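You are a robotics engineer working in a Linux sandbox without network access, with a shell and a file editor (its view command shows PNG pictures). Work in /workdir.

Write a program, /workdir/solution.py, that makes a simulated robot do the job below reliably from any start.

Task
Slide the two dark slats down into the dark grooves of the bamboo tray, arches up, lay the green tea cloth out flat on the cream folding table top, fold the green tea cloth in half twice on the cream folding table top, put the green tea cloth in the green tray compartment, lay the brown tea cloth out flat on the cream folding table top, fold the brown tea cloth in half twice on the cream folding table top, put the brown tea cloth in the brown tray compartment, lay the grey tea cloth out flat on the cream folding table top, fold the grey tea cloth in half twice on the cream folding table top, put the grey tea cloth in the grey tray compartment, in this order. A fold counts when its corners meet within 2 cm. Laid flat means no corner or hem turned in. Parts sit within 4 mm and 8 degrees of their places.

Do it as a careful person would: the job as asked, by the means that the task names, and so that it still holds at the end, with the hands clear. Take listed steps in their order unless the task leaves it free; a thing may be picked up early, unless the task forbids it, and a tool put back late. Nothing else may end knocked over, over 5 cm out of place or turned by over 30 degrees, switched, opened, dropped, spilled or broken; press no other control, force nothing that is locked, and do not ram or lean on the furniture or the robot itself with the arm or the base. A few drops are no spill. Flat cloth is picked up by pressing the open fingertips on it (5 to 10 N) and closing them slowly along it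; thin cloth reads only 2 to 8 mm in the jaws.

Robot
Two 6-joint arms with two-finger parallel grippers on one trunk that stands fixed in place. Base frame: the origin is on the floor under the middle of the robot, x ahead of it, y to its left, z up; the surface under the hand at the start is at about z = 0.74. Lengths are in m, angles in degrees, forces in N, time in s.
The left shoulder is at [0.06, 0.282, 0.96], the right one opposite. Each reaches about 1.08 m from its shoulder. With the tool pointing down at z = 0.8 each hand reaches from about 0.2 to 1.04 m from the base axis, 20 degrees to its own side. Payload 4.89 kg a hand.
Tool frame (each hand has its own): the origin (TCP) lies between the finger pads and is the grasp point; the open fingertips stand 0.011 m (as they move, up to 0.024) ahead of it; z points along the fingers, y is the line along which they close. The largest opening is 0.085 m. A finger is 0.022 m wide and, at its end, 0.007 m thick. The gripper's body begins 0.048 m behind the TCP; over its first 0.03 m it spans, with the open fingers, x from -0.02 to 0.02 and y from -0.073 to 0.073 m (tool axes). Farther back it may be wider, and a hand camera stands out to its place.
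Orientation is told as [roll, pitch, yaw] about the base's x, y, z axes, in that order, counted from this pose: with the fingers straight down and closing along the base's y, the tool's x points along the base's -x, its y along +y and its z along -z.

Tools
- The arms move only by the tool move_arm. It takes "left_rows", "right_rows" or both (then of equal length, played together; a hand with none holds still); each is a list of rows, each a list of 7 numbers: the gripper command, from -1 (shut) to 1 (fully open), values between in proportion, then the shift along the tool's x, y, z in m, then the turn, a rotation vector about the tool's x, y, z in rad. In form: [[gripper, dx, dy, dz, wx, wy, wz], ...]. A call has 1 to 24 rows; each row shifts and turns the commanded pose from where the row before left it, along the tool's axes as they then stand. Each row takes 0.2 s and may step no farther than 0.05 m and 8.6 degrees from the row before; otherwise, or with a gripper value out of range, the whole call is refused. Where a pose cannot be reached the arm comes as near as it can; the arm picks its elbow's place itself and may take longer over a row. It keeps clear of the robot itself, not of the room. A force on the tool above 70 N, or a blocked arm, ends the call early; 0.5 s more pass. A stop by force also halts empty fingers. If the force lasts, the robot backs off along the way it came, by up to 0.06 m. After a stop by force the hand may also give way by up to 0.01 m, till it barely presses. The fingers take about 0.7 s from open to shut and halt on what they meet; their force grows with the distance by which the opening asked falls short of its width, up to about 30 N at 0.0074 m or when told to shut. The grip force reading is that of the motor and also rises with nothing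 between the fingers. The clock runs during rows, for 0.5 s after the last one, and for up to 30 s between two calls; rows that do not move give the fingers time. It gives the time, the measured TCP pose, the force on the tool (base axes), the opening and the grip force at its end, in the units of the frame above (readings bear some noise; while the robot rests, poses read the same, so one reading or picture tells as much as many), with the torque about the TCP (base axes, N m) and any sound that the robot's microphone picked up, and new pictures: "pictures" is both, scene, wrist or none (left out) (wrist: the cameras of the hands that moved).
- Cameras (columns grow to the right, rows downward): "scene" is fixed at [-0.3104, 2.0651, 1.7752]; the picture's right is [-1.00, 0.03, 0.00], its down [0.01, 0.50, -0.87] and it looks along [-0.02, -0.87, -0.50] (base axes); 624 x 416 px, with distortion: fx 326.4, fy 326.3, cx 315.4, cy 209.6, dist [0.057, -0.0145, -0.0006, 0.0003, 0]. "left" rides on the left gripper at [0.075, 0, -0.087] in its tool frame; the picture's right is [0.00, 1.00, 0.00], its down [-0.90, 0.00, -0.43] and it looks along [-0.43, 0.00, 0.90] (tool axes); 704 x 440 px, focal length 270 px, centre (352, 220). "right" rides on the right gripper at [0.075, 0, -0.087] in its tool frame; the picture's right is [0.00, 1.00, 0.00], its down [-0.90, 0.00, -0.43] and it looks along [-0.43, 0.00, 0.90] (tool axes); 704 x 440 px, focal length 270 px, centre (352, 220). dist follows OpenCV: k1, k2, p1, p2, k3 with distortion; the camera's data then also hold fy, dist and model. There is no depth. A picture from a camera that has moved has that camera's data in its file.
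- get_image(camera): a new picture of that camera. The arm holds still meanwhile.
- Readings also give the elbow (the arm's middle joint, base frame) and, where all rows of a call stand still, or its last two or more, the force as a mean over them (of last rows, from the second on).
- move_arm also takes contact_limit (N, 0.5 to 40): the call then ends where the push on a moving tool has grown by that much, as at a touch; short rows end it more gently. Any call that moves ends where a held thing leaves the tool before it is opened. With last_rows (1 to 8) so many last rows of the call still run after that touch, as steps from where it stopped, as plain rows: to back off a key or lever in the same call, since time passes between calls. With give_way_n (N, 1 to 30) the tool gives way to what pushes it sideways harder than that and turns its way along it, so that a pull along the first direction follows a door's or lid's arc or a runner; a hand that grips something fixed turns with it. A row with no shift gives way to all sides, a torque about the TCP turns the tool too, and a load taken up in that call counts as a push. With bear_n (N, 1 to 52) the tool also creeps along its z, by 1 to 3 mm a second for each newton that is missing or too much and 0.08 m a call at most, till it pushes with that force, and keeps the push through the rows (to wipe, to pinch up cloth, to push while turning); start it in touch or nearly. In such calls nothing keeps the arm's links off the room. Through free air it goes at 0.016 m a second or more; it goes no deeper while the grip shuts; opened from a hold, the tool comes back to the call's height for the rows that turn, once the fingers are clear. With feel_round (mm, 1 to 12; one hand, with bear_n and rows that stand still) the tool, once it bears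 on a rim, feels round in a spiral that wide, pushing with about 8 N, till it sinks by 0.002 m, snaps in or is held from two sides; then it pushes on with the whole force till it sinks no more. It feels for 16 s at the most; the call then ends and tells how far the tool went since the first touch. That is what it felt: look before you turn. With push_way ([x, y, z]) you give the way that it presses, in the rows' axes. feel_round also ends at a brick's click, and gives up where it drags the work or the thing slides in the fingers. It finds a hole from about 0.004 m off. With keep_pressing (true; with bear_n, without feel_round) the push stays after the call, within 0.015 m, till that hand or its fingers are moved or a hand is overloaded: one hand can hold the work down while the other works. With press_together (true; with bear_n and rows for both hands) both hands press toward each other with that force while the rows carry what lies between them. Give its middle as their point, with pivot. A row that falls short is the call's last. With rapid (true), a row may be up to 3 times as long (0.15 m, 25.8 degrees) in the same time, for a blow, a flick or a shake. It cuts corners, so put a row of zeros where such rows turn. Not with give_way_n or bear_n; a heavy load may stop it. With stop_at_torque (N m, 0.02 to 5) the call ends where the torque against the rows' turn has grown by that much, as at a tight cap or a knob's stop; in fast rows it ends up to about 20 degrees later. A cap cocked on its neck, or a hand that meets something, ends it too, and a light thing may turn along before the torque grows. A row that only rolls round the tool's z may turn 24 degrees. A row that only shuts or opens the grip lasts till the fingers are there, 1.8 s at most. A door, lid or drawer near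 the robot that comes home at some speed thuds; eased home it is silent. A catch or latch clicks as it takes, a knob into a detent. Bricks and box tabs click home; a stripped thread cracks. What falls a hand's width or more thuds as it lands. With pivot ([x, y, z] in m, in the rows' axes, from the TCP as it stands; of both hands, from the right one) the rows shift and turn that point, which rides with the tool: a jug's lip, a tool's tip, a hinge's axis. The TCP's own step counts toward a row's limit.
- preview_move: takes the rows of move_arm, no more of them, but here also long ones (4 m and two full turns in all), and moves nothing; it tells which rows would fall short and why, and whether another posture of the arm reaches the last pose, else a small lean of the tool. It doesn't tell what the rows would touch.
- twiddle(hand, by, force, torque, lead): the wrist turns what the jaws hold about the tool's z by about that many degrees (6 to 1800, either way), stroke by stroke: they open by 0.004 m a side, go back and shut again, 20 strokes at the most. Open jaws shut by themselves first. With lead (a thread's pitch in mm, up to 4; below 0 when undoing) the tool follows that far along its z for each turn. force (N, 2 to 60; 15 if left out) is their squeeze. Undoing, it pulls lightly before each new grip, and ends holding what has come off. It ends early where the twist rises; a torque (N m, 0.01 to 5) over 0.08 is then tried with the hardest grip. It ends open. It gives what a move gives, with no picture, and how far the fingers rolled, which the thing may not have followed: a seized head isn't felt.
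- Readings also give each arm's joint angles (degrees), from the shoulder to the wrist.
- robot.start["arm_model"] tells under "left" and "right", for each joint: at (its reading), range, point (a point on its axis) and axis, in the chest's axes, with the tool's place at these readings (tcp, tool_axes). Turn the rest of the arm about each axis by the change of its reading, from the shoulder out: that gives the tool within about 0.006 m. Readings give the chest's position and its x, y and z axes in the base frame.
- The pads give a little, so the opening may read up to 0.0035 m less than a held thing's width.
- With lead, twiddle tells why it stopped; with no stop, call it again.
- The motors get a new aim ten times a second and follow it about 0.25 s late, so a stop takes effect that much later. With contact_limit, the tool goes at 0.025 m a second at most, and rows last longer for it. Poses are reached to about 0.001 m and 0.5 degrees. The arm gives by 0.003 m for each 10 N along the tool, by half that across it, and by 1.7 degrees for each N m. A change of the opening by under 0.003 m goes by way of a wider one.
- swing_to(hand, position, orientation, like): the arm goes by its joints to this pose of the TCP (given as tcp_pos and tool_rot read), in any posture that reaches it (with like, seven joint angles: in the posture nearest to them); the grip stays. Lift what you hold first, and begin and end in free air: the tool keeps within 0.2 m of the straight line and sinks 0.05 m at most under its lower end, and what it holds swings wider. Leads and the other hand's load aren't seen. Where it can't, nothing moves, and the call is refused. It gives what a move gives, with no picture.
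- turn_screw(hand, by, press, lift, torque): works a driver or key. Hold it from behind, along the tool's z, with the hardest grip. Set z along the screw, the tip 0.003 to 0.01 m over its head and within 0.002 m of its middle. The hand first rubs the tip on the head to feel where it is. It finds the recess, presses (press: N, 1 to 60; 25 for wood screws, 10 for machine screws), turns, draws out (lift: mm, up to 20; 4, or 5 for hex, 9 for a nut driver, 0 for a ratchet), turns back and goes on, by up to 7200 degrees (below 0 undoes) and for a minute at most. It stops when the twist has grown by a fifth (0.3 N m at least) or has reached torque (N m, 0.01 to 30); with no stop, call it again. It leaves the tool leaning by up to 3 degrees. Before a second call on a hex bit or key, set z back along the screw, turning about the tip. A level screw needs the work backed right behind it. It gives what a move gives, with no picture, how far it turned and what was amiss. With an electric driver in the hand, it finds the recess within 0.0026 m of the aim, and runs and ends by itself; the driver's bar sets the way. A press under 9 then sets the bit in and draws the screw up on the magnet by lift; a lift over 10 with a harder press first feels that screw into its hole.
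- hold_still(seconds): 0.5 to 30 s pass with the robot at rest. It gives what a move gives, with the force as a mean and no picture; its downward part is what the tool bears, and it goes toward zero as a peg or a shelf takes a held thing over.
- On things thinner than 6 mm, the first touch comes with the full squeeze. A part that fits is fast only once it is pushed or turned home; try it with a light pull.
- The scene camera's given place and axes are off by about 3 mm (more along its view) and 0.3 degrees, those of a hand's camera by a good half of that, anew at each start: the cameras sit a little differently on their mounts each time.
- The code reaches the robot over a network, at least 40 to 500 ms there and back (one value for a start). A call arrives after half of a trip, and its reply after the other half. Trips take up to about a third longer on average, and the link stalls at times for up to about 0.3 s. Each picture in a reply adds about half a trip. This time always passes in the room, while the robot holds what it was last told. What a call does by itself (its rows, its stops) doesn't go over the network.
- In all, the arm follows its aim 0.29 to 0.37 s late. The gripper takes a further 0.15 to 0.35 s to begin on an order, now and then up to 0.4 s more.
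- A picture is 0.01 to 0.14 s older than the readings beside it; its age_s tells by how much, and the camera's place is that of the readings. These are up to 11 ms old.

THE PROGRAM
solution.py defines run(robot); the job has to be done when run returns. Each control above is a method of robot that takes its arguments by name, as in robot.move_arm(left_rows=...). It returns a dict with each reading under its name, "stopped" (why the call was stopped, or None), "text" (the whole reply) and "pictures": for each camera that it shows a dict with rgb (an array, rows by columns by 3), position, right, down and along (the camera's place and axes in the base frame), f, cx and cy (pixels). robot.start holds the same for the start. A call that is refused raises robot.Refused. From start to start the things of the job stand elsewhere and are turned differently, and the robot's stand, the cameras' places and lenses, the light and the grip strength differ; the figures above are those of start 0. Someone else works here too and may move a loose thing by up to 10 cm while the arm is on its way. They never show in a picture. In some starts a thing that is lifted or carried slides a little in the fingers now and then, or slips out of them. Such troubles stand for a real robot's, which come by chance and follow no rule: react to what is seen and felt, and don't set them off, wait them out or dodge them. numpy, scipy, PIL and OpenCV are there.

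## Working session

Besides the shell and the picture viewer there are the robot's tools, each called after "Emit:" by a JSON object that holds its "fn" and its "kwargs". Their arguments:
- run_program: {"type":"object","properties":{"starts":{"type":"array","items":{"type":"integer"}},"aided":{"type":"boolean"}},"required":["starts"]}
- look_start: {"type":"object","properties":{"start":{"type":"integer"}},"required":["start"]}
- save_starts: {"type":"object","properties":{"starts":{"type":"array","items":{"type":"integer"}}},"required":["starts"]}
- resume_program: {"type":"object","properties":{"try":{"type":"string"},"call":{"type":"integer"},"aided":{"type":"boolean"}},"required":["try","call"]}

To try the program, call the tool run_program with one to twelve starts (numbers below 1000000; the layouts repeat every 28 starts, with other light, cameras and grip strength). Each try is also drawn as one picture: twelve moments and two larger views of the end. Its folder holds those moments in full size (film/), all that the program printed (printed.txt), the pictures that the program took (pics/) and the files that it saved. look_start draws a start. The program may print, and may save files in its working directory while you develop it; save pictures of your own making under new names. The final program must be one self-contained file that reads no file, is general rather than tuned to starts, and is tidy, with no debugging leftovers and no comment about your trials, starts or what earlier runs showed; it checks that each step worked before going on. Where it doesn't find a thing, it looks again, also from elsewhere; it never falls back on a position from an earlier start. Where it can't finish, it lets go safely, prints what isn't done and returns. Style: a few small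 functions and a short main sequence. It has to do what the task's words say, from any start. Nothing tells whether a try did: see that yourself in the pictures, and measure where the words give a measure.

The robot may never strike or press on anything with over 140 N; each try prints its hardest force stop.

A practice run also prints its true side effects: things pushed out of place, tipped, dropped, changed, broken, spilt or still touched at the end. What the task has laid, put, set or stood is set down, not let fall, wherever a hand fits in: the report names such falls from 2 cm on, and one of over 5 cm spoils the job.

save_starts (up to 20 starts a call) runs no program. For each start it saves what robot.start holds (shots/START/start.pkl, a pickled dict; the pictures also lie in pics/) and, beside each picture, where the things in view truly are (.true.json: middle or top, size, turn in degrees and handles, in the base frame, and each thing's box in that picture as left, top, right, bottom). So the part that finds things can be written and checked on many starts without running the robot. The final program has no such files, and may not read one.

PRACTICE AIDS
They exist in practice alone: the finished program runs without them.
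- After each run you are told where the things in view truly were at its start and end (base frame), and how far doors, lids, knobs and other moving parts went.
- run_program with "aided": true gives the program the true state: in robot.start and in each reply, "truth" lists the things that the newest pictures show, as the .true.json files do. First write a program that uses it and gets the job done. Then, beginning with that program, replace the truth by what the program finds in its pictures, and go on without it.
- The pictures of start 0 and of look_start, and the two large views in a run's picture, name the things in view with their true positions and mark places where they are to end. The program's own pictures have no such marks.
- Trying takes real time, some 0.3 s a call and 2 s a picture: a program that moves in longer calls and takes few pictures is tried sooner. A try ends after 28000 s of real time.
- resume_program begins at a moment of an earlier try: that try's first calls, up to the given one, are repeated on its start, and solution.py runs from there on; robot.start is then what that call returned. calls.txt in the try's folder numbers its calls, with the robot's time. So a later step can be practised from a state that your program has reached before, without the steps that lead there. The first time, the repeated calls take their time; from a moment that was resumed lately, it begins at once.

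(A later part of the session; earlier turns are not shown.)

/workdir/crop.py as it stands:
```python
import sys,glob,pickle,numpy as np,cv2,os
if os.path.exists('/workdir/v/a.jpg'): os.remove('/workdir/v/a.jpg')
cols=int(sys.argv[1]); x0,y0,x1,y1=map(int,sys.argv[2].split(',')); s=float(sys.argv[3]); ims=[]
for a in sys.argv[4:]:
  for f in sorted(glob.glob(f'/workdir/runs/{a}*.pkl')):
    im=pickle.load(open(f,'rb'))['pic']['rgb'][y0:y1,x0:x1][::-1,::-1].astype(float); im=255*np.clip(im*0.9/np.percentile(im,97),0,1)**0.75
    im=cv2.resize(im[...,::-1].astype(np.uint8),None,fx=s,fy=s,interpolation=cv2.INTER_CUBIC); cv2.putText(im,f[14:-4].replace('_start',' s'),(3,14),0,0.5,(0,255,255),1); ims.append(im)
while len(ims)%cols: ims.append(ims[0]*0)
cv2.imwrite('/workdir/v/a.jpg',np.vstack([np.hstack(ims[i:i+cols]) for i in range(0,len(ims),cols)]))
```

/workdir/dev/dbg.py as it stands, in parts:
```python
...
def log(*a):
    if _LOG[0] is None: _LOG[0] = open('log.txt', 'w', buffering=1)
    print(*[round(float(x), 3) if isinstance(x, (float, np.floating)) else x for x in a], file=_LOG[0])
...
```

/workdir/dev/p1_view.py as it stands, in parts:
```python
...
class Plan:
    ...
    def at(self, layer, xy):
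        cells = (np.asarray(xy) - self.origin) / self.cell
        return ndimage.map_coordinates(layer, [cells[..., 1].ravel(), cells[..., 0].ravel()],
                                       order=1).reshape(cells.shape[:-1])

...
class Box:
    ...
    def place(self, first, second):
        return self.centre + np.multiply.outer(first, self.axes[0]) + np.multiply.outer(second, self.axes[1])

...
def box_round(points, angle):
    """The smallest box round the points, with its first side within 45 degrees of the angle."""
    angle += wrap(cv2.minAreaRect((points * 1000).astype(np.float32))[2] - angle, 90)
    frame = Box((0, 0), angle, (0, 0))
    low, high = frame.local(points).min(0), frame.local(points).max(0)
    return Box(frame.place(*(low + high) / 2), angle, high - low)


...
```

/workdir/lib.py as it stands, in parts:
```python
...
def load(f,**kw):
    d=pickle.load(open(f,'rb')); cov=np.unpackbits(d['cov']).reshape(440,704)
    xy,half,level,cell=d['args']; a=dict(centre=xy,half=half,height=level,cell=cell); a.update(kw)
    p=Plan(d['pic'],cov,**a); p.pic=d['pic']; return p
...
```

```bash
cd /workdir; cat dev/p4_cloth.py
```

```text
# ---------------------------------------------------------------- handling cloth

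PINCH = 0.035                       # the opening with which cloth is pinched up
INSET = 0.007                       # of the fingertips from its edge
HOLDING = 0.0012                    # the least opening with cloth in the jaws
HANG = 0.36                         # the height at which a cloth held by a corner is off the table
RANDOM = np.random.default_rng(0)


def clear_of(box, height, hand, p, gap):
    middles, radii = balls(hand, p, gap)
    aside = np.linalg.norm(np.maximum(0, np.abs(box.local(middles[:, :2])) - box.size / 2), axis=1)
    above = middles[:, 2] - TABLE_Z
    return np.all((np.hypot(aside, np.maximum(0, above - height)) > radii + 0.002) & (above > radii - 0.004))


def tilted(xy, yaw, tilt):
    """The pose in which both fingertips touch the table at xy, leaning that far along their width."""
    edge = 0.011 * np.sign(tilt) * min(1, abs(tilt) / 10)
    return pose(xy + edge * np.cos(np.radians(tilt)) * heading(yaw), edge * np.sin(np.radians(tilt)), yaw,
                tilt * heading(yaw))


def table_pose(scene, hand, xy, yaw):
    """The most upright pose with that yaw whose two fingertips touch the table at xy, or None."""
    outward = np.sign(heading(yaw) @ (xy - SHOULDER[hand][:2]))
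    for tilt in outward * np.arange(0, 40, 3):
        p = tilted(xy, yaw, tilt)
        if reaches(hand, raised(p, 0.01)):
            return p if all(clear_of(box, 0.04, hand, p, PINCH + 0.006) for box in (scene.basket, scene.shelf)) else None


def table_poses(scene, hand, place, ridge):
    """(cost, pose) for each way round in which the hand can pinch up a ridge of nearly that bearing."""
    found = []
    for yaw in wrap(ridge, 180) + np.array([-180, 0, 180]):
        options = [(np.inf, None)]
        for turn in sorted(range(-60, 61, 10), key=abs):
            p = table_pose(scene, hand, place(yaw + turn), yaw + turn) if abs(turn) / 2 < options[-1][0] else None
            if p is not None and abs(turn) / 2 + np.hypot(*p[4:]) < options[-1][0]:
                options.append((abs(turn) / 2 + np.hypot(*p[4:]), p))
        found += options[1:][-1:]
    return found


def tip_poses(scene, hand, cloth, tip, ridge):
    return table_poses(scene, hand, lambda yaw: cloth.pinch_place(tip.xy, yaw + 90, PINCH, INSET), ridge)


def holding(arms, hands):
    return [hand for hand in hands if arms.width(hand) > HOLDING]


def press(arms, gaps, slides, force):
    """Keeps the fingertips pressed on the table while they open or shut and slide by these steps."""
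    paths = {hand: [arms.aim[hand] + np.r_[step, 0, 0.1 * (k % 2), 0, 0] for k, step in enumerate(steps)]
             for hand, steps in slides.items()}
    arms.play(paths, dict.fromkeys(paths, gaps), bear_n=force)


def approach(arms, goals, gap):
    arms.travel(goals, dict.fromkeys(goals, gap), clear=0.07)
    arms.move({hand: [raised(p, 0.025), raised(p, 0.004)] for hand, p in goals.items()}, step=0.03)


def give(goals, hand):
    """The way in which a closing hand yields towards the other one, so that the cloth between them isn't stretched."""
    line = unit(np.mean([p[:2] for p in goals.values()], 0) - goals[hand][:2])
    return line * abs(line @ heading(goals[hand][3] + 90))


def nip(arms, yields, gap, force):
    """Presses the open fingertips down, closes them slowly and lifts a little; each hand yields by a share of its stroke."""
    gaps = np.r_[[gap] * 4, np.linspace(gap, 0, int(gap / 0.004)), 0, 0]
    press(arms, gaps, {hand: np.outer(gap - np.r_[gap, gap, gaps[:-2]], way) for hand, way in yields.items()}, force)
    arms.move({hand: [raised(arms.aim[hand], 0.025)] for hand in yields}, rest=1)
    log('pinch', {h: round(arms.width(h) * 1000, 1) for h in yields})  #dbg


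def pinch(arms, goals, inward=None, gap=PINCH, force=7):
    """Pinches the cloth up at these poses, if need be again and farther inward; gives the hands that then hold it."""
    approach(arms, goals, gap)
    empty = list(goals)
    for retry in range(3):
        if retry:
            arms.play({hand: [arms.aim[hand]] * 3 for hand in empty}, dict.fromkeys(empty, gap))
            deeper = {hand: 0.004 * retry * heading(inward[hand]) if inward else (0, 0) for hand in empty}
            arms.move({hand: [shifted(goals[hand], deeper[hand], height) for height in (0.02, 0.004)] for hand in empty})
        nip(arms, {hand: 0.3 * give(goals, hand) for hand in empty}, gap, min(10, force + 1.5 * retry))
        empty = [hand for hand in goals if arms.width(hand) <= HOLDING]
        if not empty:
            break
    return holding(arms, goals)


def lay_path(end, way, length, run=0.):
    """The slope along which hanging cloth is lowered, so that it trails behind the hand and is dragged by run."""
    slope = [(length + 0.025 + run, length + 0.02), (length - 0.01 + 0.3 * run, length - 0.02),
             (0.48 * length, 0.52 * length), (0.025, 0.04), (-0.004, 0.018), (0, 0.004)]
    return [shifted(end, -back * way, height) for back, height in slope]


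def lay(arms, paths):
    if any(np.linalg.norm(in_reach(hand, path[0])[:3] - arms.aim[hand][:3]) > 0.03 for hand, path in paths.items()):
        if not arms.move({hand: path[:1] for hand, path in paths.items()}):
            return False
    return arms.move(paths, step=0.03)


def let_go(arms, hands, gap=0.035):
    arms.play({hand: [raised(arms.aim[hand], 0.002)] * 4 for hand in hands}, dict.fromkeys(hands, gap))


def smooth_out(arms, hands, gap=PINCH + 0.008):
    """Opens the fingers along the cloth, which spreads what they had pinched up."""
    gaps = np.r_[0, 0, 0, np.linspace(0, gap, 7)[1:], gap, gap]
    held = {hand: arms.aim[hand] for hand in hands}
    press(arms, gaps, {hand: np.outer(np.r_[0, 0, gaps[:-2]] / -2, give(held, hand)) for hand in hands}, 2.5)


def hang(arms, scene, hand, inward=None):
    """Lifts the cloth till it hangs free from that hand; gives the path for laying it out towards the front."""
    here, way = arms.aim[hand], scene.spot.angle + 75
    end = pose(scene.spot.place(0.04, 0.1), 0.002, here[3] if inward is None else here[3] + way + 180 - inward)
    azimuth = arm_plane(hand, end)[0]
    end[3] = azimuth + wrap(end[3] - azimuth)
    path = lay_path(end, heading(way), HANG - 0.04)
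    path[0] = raised(path[0], 0.04)
    arms.move({hand: [pose(here, HANG, here[3], here[4:]), path[0]]})
    return path


def drag(arms, hand, path):
    """Lays the hanging cloth out along the path; gives a list with the held corner's place and score."""
    laid = lay(arms, {hand: path})
    let_go(arms, [hand])
    return [(path[-1], 1.)] if laid else []


def put_down(arms, scene):
    """Lowers whatever the hands still hold on to the free part of the table."""
    hands = [hand for hand in holding(arms, SHOULDER) if arms.gap[hand] == 0]
    if len(hands) == 1:
        arms.travel({hand: scene.park[hand] for hand in SHOULDER if hand not in hands})
        return drag(arms, hands[0], hang(arms, scene, hands[0]))
    if hands:
        ends = laid_poses(scene, arms.aim, 0)
        swing(arms, {hand: raised(p, 0.15) for hand, p in ends.items()}, 0.02)
        arms.move({hand: [raised(p, 0.012)] for hand, p in ends.items()})
        let_go(arms, hands)
    return []


def laid_poses(scene, held, sense):
    """Where the two hands end if they lay the cloth down towards the table's front (1) or its back (-1)."""
    span, turn = dist(*held.values()), scene.spot.angle - wrap(bearing(held['left'] - held['right']) - 90) - 90
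    return {hand: pose(scene.spot.place(along - 0.085, sense * (SIDE / 2 - 0.02)), 0.001, held[hand][3] + turn)
            for hand, along in (('right', 0), ('left', span))}


def swing(arms, ends, height):
    """Takes the two hands up and over to their poses, keeping the distance between them."""
    held = dict(arms.aim)
    span, angle = dist(*held.values()), bearing(held['left'] - held['right'])
    turn = wrap(bearing(ends['left'] - ends['right']) - angle)
    ways = {hand: [raised(p, height)] for hand, p in held.items()}
    for share in np.linspace(0.25, 1, 4):
        right, left = (ways[hand][0] + share * (ends[hand] - ways[hand][0]) for hand in ('right', 'left'))
        left[:2] = right[:2] + span * heading(angle + share * turn)
        ways['right'].append(right)
        ways['left'].append(left)
    return arms.move(ways)


def over_edge(scene, path):
    """The path with a start from which the cloth's lower hem is drawn over the table's front edge."""
    out = scene.table.size[1] / 2 + 0.035 - scene.table.local(path[-1][:2])[1]
    way = scene.table.axes[1]
    return [shifted(path[-1], back * way, height) for back, height in
            ((out, SIDE), (out, SIDE - 0.11), (0.13, 0.11))] + path[-3:]


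def spread(arms, scene, sense):
    """With the cloth in both hands: lifts it, pulls its upper edge taut and lays it down."""
    way, along = sense * scene.spot.axes[1], scene.spot.axes[0]
    ends = laid_poses(scene, arms.aim, sense)
    log('sense', sense, [round(wrap(p[3] - scene.spot.angle, 180)) for p in ends.values()])  #dbg
    if not swing(arms, {hand: shifted(end, -0.24 * way, SIDE + 0.01) for hand, end in ends.items()}, 0.16):
        return None
    span = dist(*arms.aim.values())
    if (arms.force('right') - arms.force('left'))[:2] @ along < 4:
        arms.move({'left': [shifted(arms.aim['left'], (0.33 - span) * along)], 'right': [arms.aim['right']]},
                  step=0.005, contact_limit=2.5)
    if len(holding(arms, SHOULDER)) < 2:
        return None
    span = dist(arms.where('left'), arms.where('right')) - 0.008
    log('span', span)  #dbg
    ends['left'][:2] = ends['right'][:2] + span * along
    paths = {hand: lay_path(end, way, SIDE - 0.02, 0.06) for hand, end in ends.items()}
    if sense < 0 and span < SIDE - 0.01:
        paths = {hand: over_edge(scene, path) for hand, path in paths.items()}
    if not lay(arms, paths):
        return None
    smooth_out(arms, ends)
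    return ends


def look_at_cloth(arms, scene, xy=None, height=0.46):
    xy = scene.spot.place(0.025, -0.03) if xy is None else xy
    for _ in range(2):
        plan = look(arms, 'left', xy, height, scene.spot.angle - 180, 0.3, others={'right': scene.park['right']})
        free = (scene.table.holds(plan.xy, -0.004) & (scene.basket.local(plan.xy)[..., 0] < -BASKET[0] / 2 - 0.004)
                & (scene.shelf.local(plan.xy)[..., 0] > scene.shelf.size[0] / 2 + 0.004))
        cloth = Cloth(plan, plan.dyed(scene.colour) & free & ~plan.tint('blue'))
        pickle.dump({k: vars(getattr(scene, k)) for k in ('table', 'basket', 'spot', 'shelf')} | {'colour': scene.colour}, open(plan.name + '.scene', 'wb'))  #dbg
        draw(plan.name, cloth); log(plan.name, 'area', cloth.area / SIDE ** 2)  #dbg
        if cloth.outline is None or plan.seen[grown(cloth.mask, 4)].all():
            break
        xy, height = box_round(cloth.outline, 0).centre + 0.02 * scene.spot.axes[0], 0.52
    return cloth


def is_caught(arms, scene, hand):
    """Whether the cloth shows at the same open fingertip from two different places."""
    other, share = 'left' if hand == 'right' else 'right', 1.
    for aside in (0.15, -0.15):
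        goal = pose(scene.spot.place(0.18 if hand == 'left' else -0.17, aside - 0.05), HANG, scene.park[hand][3])
        arms.travel({hand: goal, other: scene.park[other]}, {hand: OPEN})
        here, pic = arms.where(hand), arms.picture(hand)
        plan = Plan(pic, hidden(pic, arms, hand), here, 0.08, here[2] - TABLE_Z + 0.005)
        keep('caught', pic=pic)  #dbg
        cells = plan.dyed(scene.colour) & plan.tint(scene.colour)
        tips = [here[:2] + side * 0.046 * heading(here[3] + 90) for side in (1, -1)]
        share = np.minimum(share, [cells[np.linalg.norm(plan.xy - tip, axis=2) < 0.02].mean() for tip in tips])
    log('caught?', hand, share)  #dbg
    return share.max() > 0.12


def free_fingers(arms, scene):
    """Where the cloth has caught on a finger: lays it down, holds it with the other hand and draws that finger up."""
    goals = {'right': tilted(scene.spot.place(-0.02, -0.06), scene.spot.angle + 90, 0),
             'left': tilted(scene.spot.place(-0.02, 0.06), scene.spot.angle - 90, 9)}
    for hand, other, side in (('left', 'right', 1), ('right', 'left', -1)):
        if is_caught(arms, scene, hand):
            log('CAUGHT', hand)  #dbg
            arms.grip([hand], 0.01)
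            lay(arms, {hand: lay_path(raised(goals[hand], 0.01), side * scene.spot.axes[1], 0.25)})
            pinch(arms, {other: goals[other]}, gap=0.045, force=10)
            arms.move({hand: [raised(goals[hand], HANG)]}, step=0.025)
            put_down(arms, scene)


def pair_worth(cloth, a, b):
    """How sure it is that these two points are neighbouring corners of the cloth."""
    span, (low, high) = dist(a.xy, b.xy), sorted((a.score, b.score))
    hem = np.clip(2 - cloth.bow(a, b) / 0.012, 0, 1) * np.clip((span - 0.7 * SIDE) / (0.2 * SIDE), 0, 1)
    return (low + (0.5 + hem) * high) * (0.15 < span < SIDE + 0.02)


def hem_points(cloth, corner):
    """Points on the two hems that meet in the tip farthest from that corner, a hand's width from the tip if possible."""
    far = cloth.point(np.argmax(np.linalg.norm(cloth.outline - corner.xy, axis=1)))
    found = [far]
    for way in (1, -1):
        points = [cloth.point((far.index + way * k) % len(cloth.outline)) for k in range(5, 200, 5)]
        straight = list(takewhile(lambda point: cloth.bow(far, point) < 0.008 and dist(point.xy, far.xy) < 0.14, points))
        found += straight[-5:-4]
    return sorted(found, key=lambda point: -dist(point.xy, far.xy))


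def pair_poses(scene, cloth, a, b):
    """The two tips by hand, the poses for pinching them up and the sense in which the cloth is then laid; or None."""
    tips = dict(zip(('right', 'left'), (a, b) if (b.xy - a.xy) @ heading(scene.spot.angle + 45) > 0 else (b, a)))
    across = heading(bearing(tips['left'].xy - tips['right'].xy) - 90)
    sense = np.sign((cloth.plan.xy[cloth.mask].mean(0) - tips['right'].xy) @ across)
    options = []
    for (cost, right), (more, left) in product(*(tip_poses(scene, hand, cloth, tip, bearing(across)) for hand, tip in tips.items())):
        goals = {'right': right, 'left': left}
        ends = laid_poses(scene, goals, sense)
        room = min(room_between(goals, PINCH), room_between(ends, 0.) + 0.01)
        if room > 0.005 and all(abs(p[3] - arm_plane(hand, p)[0]) < 165 for hand, p in ends.items()):
            options.append((cost + more - 200 * min(room, 0.04) + 0.03 * (abs(right[3] - 45) + abs(left[3] + 135)), goals))
    return (tips, min(options, key=lambda option: option[0])[1], sense) if options else None


def choose_pair(scene, cloth, tips, is_cone):
    """pair_poses of the two tips most like neighbouring corners, else of a corner just laid and a hem point."""
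    is_open = cloth.area > 0.75 * SIDE ** 2
    options = []
    for a, b in combinations(tips, 2):
        worth = pair_worth(cloth, a, b)
        found = worth > 1 and (is_open or not (a.held and b.held)) and pair_poses(scene, cloth, a, b)
        if found:
            forward, again = found[2] > 0, a.held and b.held
            options.append((worth - 0.4 * forward - (0.5 + forward) * again + 0.1 * RANDOM.normal(), found))
    best = max(options, key=lambda option: option[0], default=(0, None))
    log('worth', best[0])  #dbg
    held = [tip for tip in tips if tip.held]
    if is_cone and held and not is_open and not (best[1] and min(tip.score for tip in best[1][0].values()) > 0.5):
        log('CONE')  #dbg
        return next(filter(None, (pair_poses(scene, cloth, held[0], point) for point in hem_points(cloth, held[0]))), best[1])
    return best[1]


def lift_by_one(arms, scene, cloth, tips):
    """Hangs the cloth up by its plainest corner and lays it out; gives what drag gives, or None if none is in reach."""
    for tip in sorted(tips, key=lambda tip: 0.1 * RANDOM.normal() - tip.score + 0.5 * tip.held + tip.angle / 500):
        for hand in ('right', 'left'):
            options = [option for turn in ((90,) if tip.angle < 68 else (45, -45))
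                       for option in tip_poses(scene, hand, cloth, tip, tip.inward + turn)]
            if options:
                goal = min(options, key=lambda option: option[0] + 0.03 * abs(option[1][3] - arms.aim[hand][3]))[1]
                draw(cloth.plan.name, cloth, [goal], tips); log('single', hand, tip.score)  #dbg
                if hand == 'right':
                    arms.travel({'left': scene.park['left']})
                if not pinch(arms, {hand: goal}, {hand: tip.inward}):
                    return []
                return [(place, tip.score) for place, _ in drag(arms, hand, hang(arms, scene, hand, tip.inward))]
    return None


def lift_by_two(arms, scene, tips, goals, sense):
    """Lifts the cloth by two tips and lays it down again; gives where they then lie, each with its score."""
    log('pair', [(round(float(t.score), 2), round(t.angle)) for t in tips.values()], sense)  #dbg
    ends = len(pinch(arms, goals, {hand: tip.inward for hand, tip in tips.items()})) == 2 and spread(arms, scene, sense)
    return [(ends[hand], tips[hand].score) for hand in ends] if ends else put_down(arms, scene)


def edge_poses(scene, places):
    """Poses at these two places, with the fingers closing across the line between them and the cameras outward."""
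    angle = bearing(places['left'] - places['right'])
    goals = {hand: table_pose(scene, hand, xy, angle - 180 * (hand == 'left')) for hand, xy in places.items()}
    return None if any(p is None for p in goals.values()) else goals


def rub(arms, goals, ways):
    """Presses the shut fingertips lightly on the cloth at these poses and draws it along by these ways."""
    approach(arms, goals, 0.)
    press(arms, 0., {hand: np.outer(np.r_[0, 0, 0, np.linspace(0, 1, 7)], way) for hand, way in ways.items()}, 3)


def pull_straight(arms, scene, cloth, sense):
    """Draws the cloth along by the corners that lie opposite its laid edge, which unrolls what is turned under."""
    box, corners = cloth.corners(scene.spot.angle)
    pair = (corners[3], corners[2]) if sense > 0 else (corners[0], corners[1])
    goals = edge_poses(scene, {hand: tip.xy + 0.022 * heading(tip.inward) for hand, tip in zip(('right', 'left'), pair)})
    if goals:
        draw(cloth.plan.name, cloth, list(goals.values())); log('pull')  #dbg
        rub(arms, goals, {'right': [-0.003, -sense * 0.04] @ box.axes, 'left': [0.003, -sense * 0.04] @ box.axes})


def bad_corners(cloth, angle, slack=0.):
    """The numbers of the corners that are turned in or crumpled, the worst first."""
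    box, corners = cloth.corners(angle)
    middle = cloth.plan.xy[cloth.mask].mean(0)
    bad = [k for k, tip in enumerate(corners) if dist(tip.xy, middle) < (0.625 if tip.angle < 106 + 6 * slack else 0.665) * SIDE
           or cloth.corner_fit(tip.xy, tip.inward)[0] < 0.85 - 0.2 * slack]
    return sorted(bad, key=lambda k: dist(corners[k].xy, middle))


def is_flat(cloth, angle, slack):
    box, corners = cloth.corners(angle)
    sides = [dist(corners[k].xy, corners[k - 1].xy) for k in range(4)]
    log('flat?', np.array(sides), np.array([c.angle for c in corners]).round(), box.size, box.angle)  #dbg
    return (cloth.area > (0.945 - 0.015 * slack) * SIDE ** 2 and min(sides) > SIDE - 0.018 - 0.002 * slack
            and not bad_corners(cloth, angle, slack))


def rate_tips(scene, cloth, laid, is_stuck):
    """The tips to choose from, with those just laid marked; where a corner stays bad, the four corners favour it."""
    tips = cloth.corners(scene.spot.angle)[1] if is_stuck else cloth.sharp_points()
    if is_stuck:
        log('STUCK')  #dbg
        bad = bad_corners(cloth, scene.spot.angle, 1)
        for k, tip in enumerate(tips):
            tip.score, tip.inward = RANDOM.uniform(0.6, 1) + (k in bad), bearing(cloth.outline.mean(0) - tip.xy)
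    for place, score in laid:
        tip = min(tips, key=lambda tip: dist(tip.xy, place))
        if dist(tip.xy, place) < 0.06:
            tip.held, tip.score = True, max(tip.score, 0.6 * score)
    return tips


def flatten(arms, scene, laid):
    """Lifts and lays the cloth by ever better points till it lies flat; gives what is then seen of it, or None if it is lost."""
    tries, close_calls, sense = 0, 0, 0
    for _ in range(50):
        cloth = look_at_cloth(arms, scene)
        if cloth.outline is None or laid is None:
            return None
        share = cloth.area / SIDE ** 2
        if is_flat(cloth, scene.spot.angle, min(1, close_calls / 6)):
            return cloth
        check_time(arms)  #dbg
        close_calls += share > 0.9
        if sense and share > 0.82:
            pull_straight(arms, scene, cloth, sense)
            laid, sense = [(shifted(place, -sense * 0.03 * scene.spot.axes[1]), score) for place, score in laid], 0
            continue
        tips = rate_tips(scene, cloth, laid, share > 0.85 and close_calls > 5 and RANDOM.random() < 0.6)
        tries = 0 if share > 0.75 else tries + 1
        choice = tries <= 3 and choose_pair(scene, cloth, tips, len(laid) == 1)
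        if choice:
            draw(cloth.plan.name, cloth, list(choice[1].values()), tips)  #dbg
            laid = lift_by_two(arms, scene, *choice)
            sense = choice[2] if len(laid) == 2 else 0
        else:
            laid, tries, sense = lift_by_one(arms, scene, cloth, tips), 0, 0
        if not laid:
            free_fingers(arms, scene)
    raise Trouble(f'the {scene.colour} cloth does not come to lie flat')
```

```bash
cd /workdir; cat > skew.py <<'E'
import sys,re,glob,numpy as np,cv2,off
S=off.S
def meas(f):
    cl,sc=off.load(f)
    if cl.outline is None: return None
    box=S.box_round(cl.outline,45)
    if box.size.max()>0.17: return None
    u=np.arange(-0.1,0.1,0.001)
    # spine: topmost v at u=-0.03
    v=np.arange(-0.1,0.1,0.001)
    col=cl.plan.at(cl.depth,box.place(-0.03,v))>0.0005; top=v[col][-1]
    out=[]
    for band in ((0.018,0.03),(0.055,0.068),(0.095,0.108)):
        ds=[];d2=[]
        for vv in top-np.arange(*band,0.002):
            pts=box.place(u,vv); m=cl.plan.at(cl.depth,pts)>0.0005
            if not m.any(): continue
            e=u[m][0]; s=cl.plan.at(cl.stripes,pts)*(u>e+0.018)*(u<e+0.078)
            s=np.convolve(s,[1,2,3,2,1],'same'); ds.append(u[np.argmax(s)]-e)
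        out.append(np.median(ds)*1000 if ds else np.nan)
    return out,(box.size*1000).round(),cl.area/box.size.prod()
if __name__=='__main__':
  for run in sys.argv[1:]:
    R=[]
    for d in sorted(glob.glob(f'runs/{run}_start*')):
        last=None; w=None; lean=None; fresh=False
        for l in open(d+'/log.txt'):
            if l.startswith('room'): lean=int(l.split()[1]); fresh=True
            if l.startswith('pinch') and "'left'" in l and "'right'" in l: w=re.findall(r'[\d.]+',l)
            m=re.match(r'(k\d+)_left area ([\d.]+)',l)
            if m and fresh:
                fresh=False
                if float(m[2])<0.36:
                    r=meas(f'{d}/{m[1]}_left.pkl')
                    if r: print(d[5:],m[1],'lean',lean,w,np.round(r[0]),r[1],round(r[2],2)); R.append(r[0])
    R=np.array(R); print(run,len(R),'median',np.nanmedian(R,0),'sd',np.nanstd(R,0),'skew',np.nanmedian(R[:,2]-R[:,0]),np.nanstd(R[:,2]-R[:,0]))
E
python3 skew.py 022 023 024
```

```text
022_start249 k031 lean 14 ['3.6', '3.1'] [49. 46. 49.] [132. 131.] 0.92
022_start249 k043 lean 14 ['4.7', '7.2'] [-35. -34. -33.] [134. 131.] 0.92
022_start249 k060 lean 14 ['8.8', '3.4'] [42. 43. 45.] [134. 149.] 0.85
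022_start250 k026 lean 14 ['2.9', '4.2'] [50. 51. 48.] [132. 145.] 0.89
022_start250 k039 lean 14 ['3.5', '4.8'] [39. 37. 41.] [131. 133.] 0.91
022_start250 k051 lean 12 ['3.2', '2.6'] [41. 42. 47.] [131. 133.] 0.93
022_start251 k026 lean 16 ['9.5', '8.4'] [41. 38. 40.] [153. 135.] 0.84
022_start251 k055 lean 14 ['9.6', '2.7'] [38. 45. 48.] [154. 147.] 0.79
022_start252 k024 lean 14 ['9.0', '2.2'] [45. 49. 47.] [167. 144.] 0.75
022_start252 k050 lean 14 ['5.5', '2.6'] [-38. -38.  33.] [127. 131.] 0.93
022_start252 k068 lean 14 ['8.4', '3.1'] [50. 48. 50.] [139. 128.] 0.94
022_start253 k022 lean 16 ['8.7', '2.9'] [48. 49. 48.] [153. 133.] 0.86
022_start253 k035 lean 14 ['4.5', '5.7'] [-37. -37.  48.] [127. 129.] 0.94
022_start253 k065 lean 14 ['2.4', '2.4'] [50. 52. 50.] [155. 129.] 0.84
022_start254 k023 lean 14 ['8.3', '2.7'] [-31. -29.  20.] [143. 129.] 0.89
022_start254 k038 lean 14 ['4.3', '2.7'] [49. 50. 49.] [134. 136.] 0.92
022_start254 k060 lean 14 ['5.3', '4.1'] [49. 51. 49.] [132. 131.] 0.93
022_start255 k039 lean 14 ['4.2', '3.4'] [40. 46. 48.] [126. 139.] 0.91
022_start255 k058 lean 14 ['4.2', '3.8'] [49. 49. 51.] [127. 133.] 0.9
022_start256 k022 lean 14 ['7.9', '2.9'] [-40.  59.  27.] [140. 151.] 0.8
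022_start256 k039 lean 14 ['4.5', '4.2'] [36. 37. 37.] [132. 128.] 0.94
022_start256 k054 lean 14 ['8.5', '3.2'] [42. 42. 44.] [155. 159.] 0.73
022_start257 k024 lean 16 ['3.6', '3.6'] [47. 51. 51.] [135. 142.] 0.87
022_start258 k022 lean 14 ['8.9', '2.5'] [43. 48. 48.] [162. 150.] 0.76
022_start258 k041 lean 14 ['4.1', '3.4'] [37. 38. 42.] [135. 132.] 0.9
022_start258 k057 lean 14 ['4.6', '3.4'] [50. 51. 49.] [132. 132.] 0.93
022_start259 k036 lean 14 ['8.9', '2.5'] [46. 49. 49.] [155. 139.] 0.82
022_start259 k082 lean 14 ['7.8', '3.7'] [54. 63. 50.] [138. 144.] 0.83
022_start260 k024 lean 16 ['4.0', '1.9'] [41. 46. 49.] [134. 142.] 0.84
022_start260 k038 lean 14 ['4.0', '3.8'] [41. 42. 48.] [129. 132.] 0.93
022 30 median [42. 46. 48.] sd [30.379 28.315 15.709] skew 2.2500000000000036 22.994830336887098
023_start261 k018 lean 16 ['3.7', '2.1'] [51. 50. 50.] [128. 133.] 0.93
023_start262 k015 lean 12 ['2.9', '4.6'] [46. 43. 43.] [129. 134.] 0.93
023_start263 k016 lean 16 ['3.1', '2.6'] [-41. -36.  23.] [135. 132.] 0.9
023_start264 k017 lean 14 ['4.5', '2.1'] [50. 53. 52.] [133. 126.] 0.94
023_start264 k035 lean 14 ['4.4', '3.2'] [-37.  50. -37.] [128. 138.] 0.94
023_start265 k021 lean 14 ['3.0', '3.4'] [-31.  20. -31.] [141. 139.] 0.85
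023_start266 k023 lean 16 ['3.6', '4.1'] [-31. -30.  20.] [146. 134.] 0.85
023_start268 k016 lean 16 ['3.8', '2.5'] [46. 46. 50.] [122. 144.] 0.86
023_start269 k015 lean 16 ['3.5', '2.3'] [50. 47. 45.] [140. 132.] 0.9
023_start270 k020 lean 16 ['3.4', '8.2'] [-35.  20. -33.] [136. 128.] 0.88
023_start271 k014 lean 14 ['3.1', '1.5'] [43. 43. 47.] [130. 133.] 0.92
023_start272 k014 lean 16 ['3.9', '3.0'] [-36. -33.  20.] [137. 129.] 0.9
023 12 median [ 6. 43. 33.] sd [41.369 33.796 33.377] skew 2.0 24.763744780536662
024_start273 k035 lean 14 ['5.5', '2.3'] [43. 44. 48.] [132. 131.] 0.94
024_start273 k058 lean 16 ['3.9', '2.2'] [46. 51. 52.] [130. 143.] 0.9
024_start274 k035 lean 16 ['4.4', '2.3'] [47. 48. 51.] [126. 141.] 0.87
024_start275 k033 lean 16 ['3.9', '2.3'] [45. 46. 49.] [130. 130.] 0.94
024_start276 k035 lean 12 ['3.0', '2.0'] [39. 45. 49.] [138. 146.] 0.83
024_start277 k036 lean 14 ['3.6', '2.6'] [40. 45. 50.] [130. 146.] 0.85
024_start278 k041 lean 14 ['3.7', '3.0'] [36. 42. 48.] [133. 147.] 0.86
024_start280 k033 lean 14 ['4.5', '2.2'] [35. 42. 47.] [135. 139.] 0.82
024_start280 k055 lean 16 ['4.9', '1.6'] [46. 49. 51.] [125. 142.] 0.89
024_start281 k033 lean 14 ['4.8', '3.2'] [70. 32. 42.] [131. 151.] 0.84
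024_start281 k059 lean 14 ['5.5', '2.9'] [47. 50. 52.] [132. 128.] 0.92
024_start282 k033 lean 14 ['2.9', '1.8'] [32. 37. 45.] [131. 139.] 0.86
024_start282 k058 lean 12 ['3.9', '7.9'] [48. 43. 40.] [134. 133.] 0.93
024_start283 k034 lean 14 ['3.7', '2.4'] [46. 46. 48.] [132. 131.] 0.94
024_start283 k060 lean 16 ['3.9', '7.9'] [44. 47. 46.] [132. 127.] 0.92
024_start284 k038 lean 14 ['4.1', '7.2'] [39. 41. 47.] [138. 133.] 0.91
024 16 median [44.5 45.  48. ] sd [8.202 4.71  3.264] skew 5.5 9.608701704054516
```

```bash
cd /workdir; python3 crop.py 4 290,150,480,320 2.0 $(for d in runs/024_start*; do grep -h "LAY 0" $d/log.txt | awk -v d=${d#runs/} '{print d"/"$3}'; done)
```

```text
(no output)
```

View /workdir/v/a.jpg

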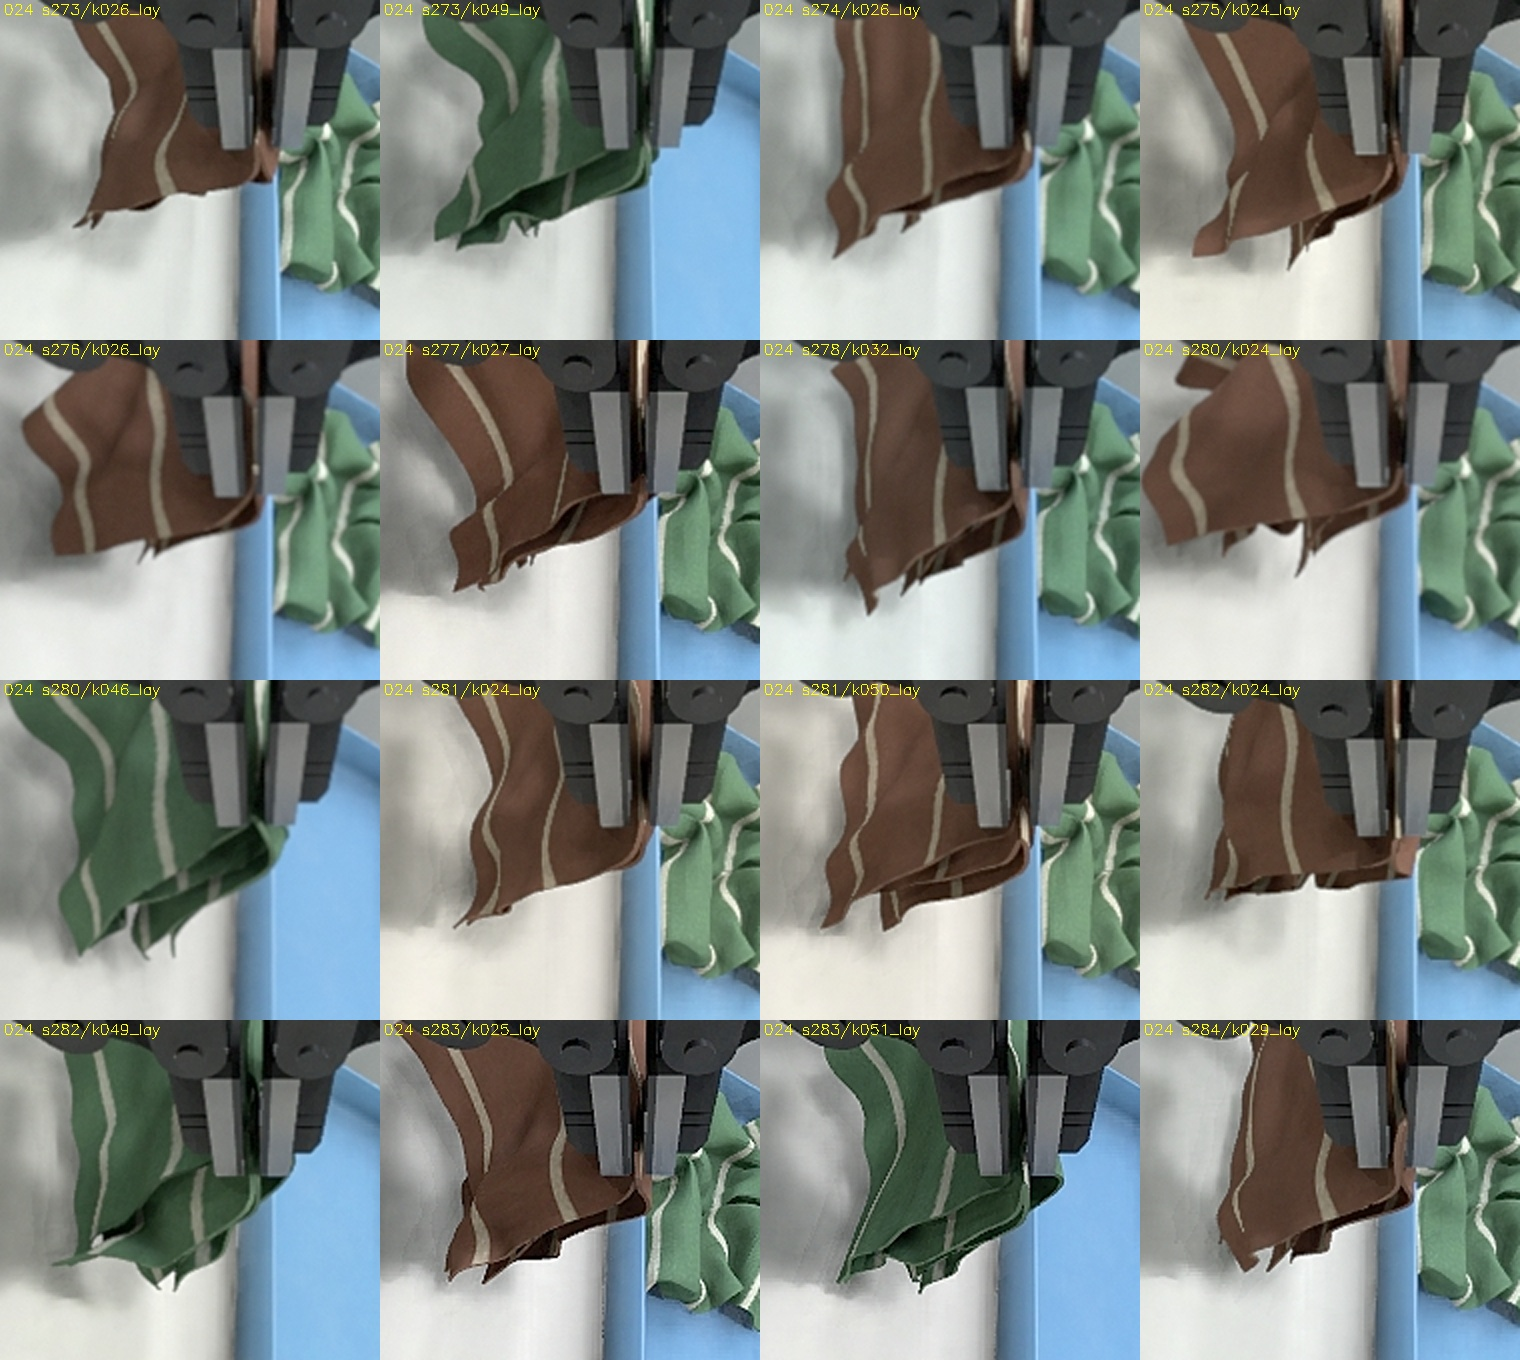

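```bash
cd /workdir; python3 crop.py 5 270,120,440,320 1.8 $(for f in runs/024_start*/k*_hang.pkl; do f=${f#runs/}; echo ${f%.pkl}; done)
```

```text
(no output)
```

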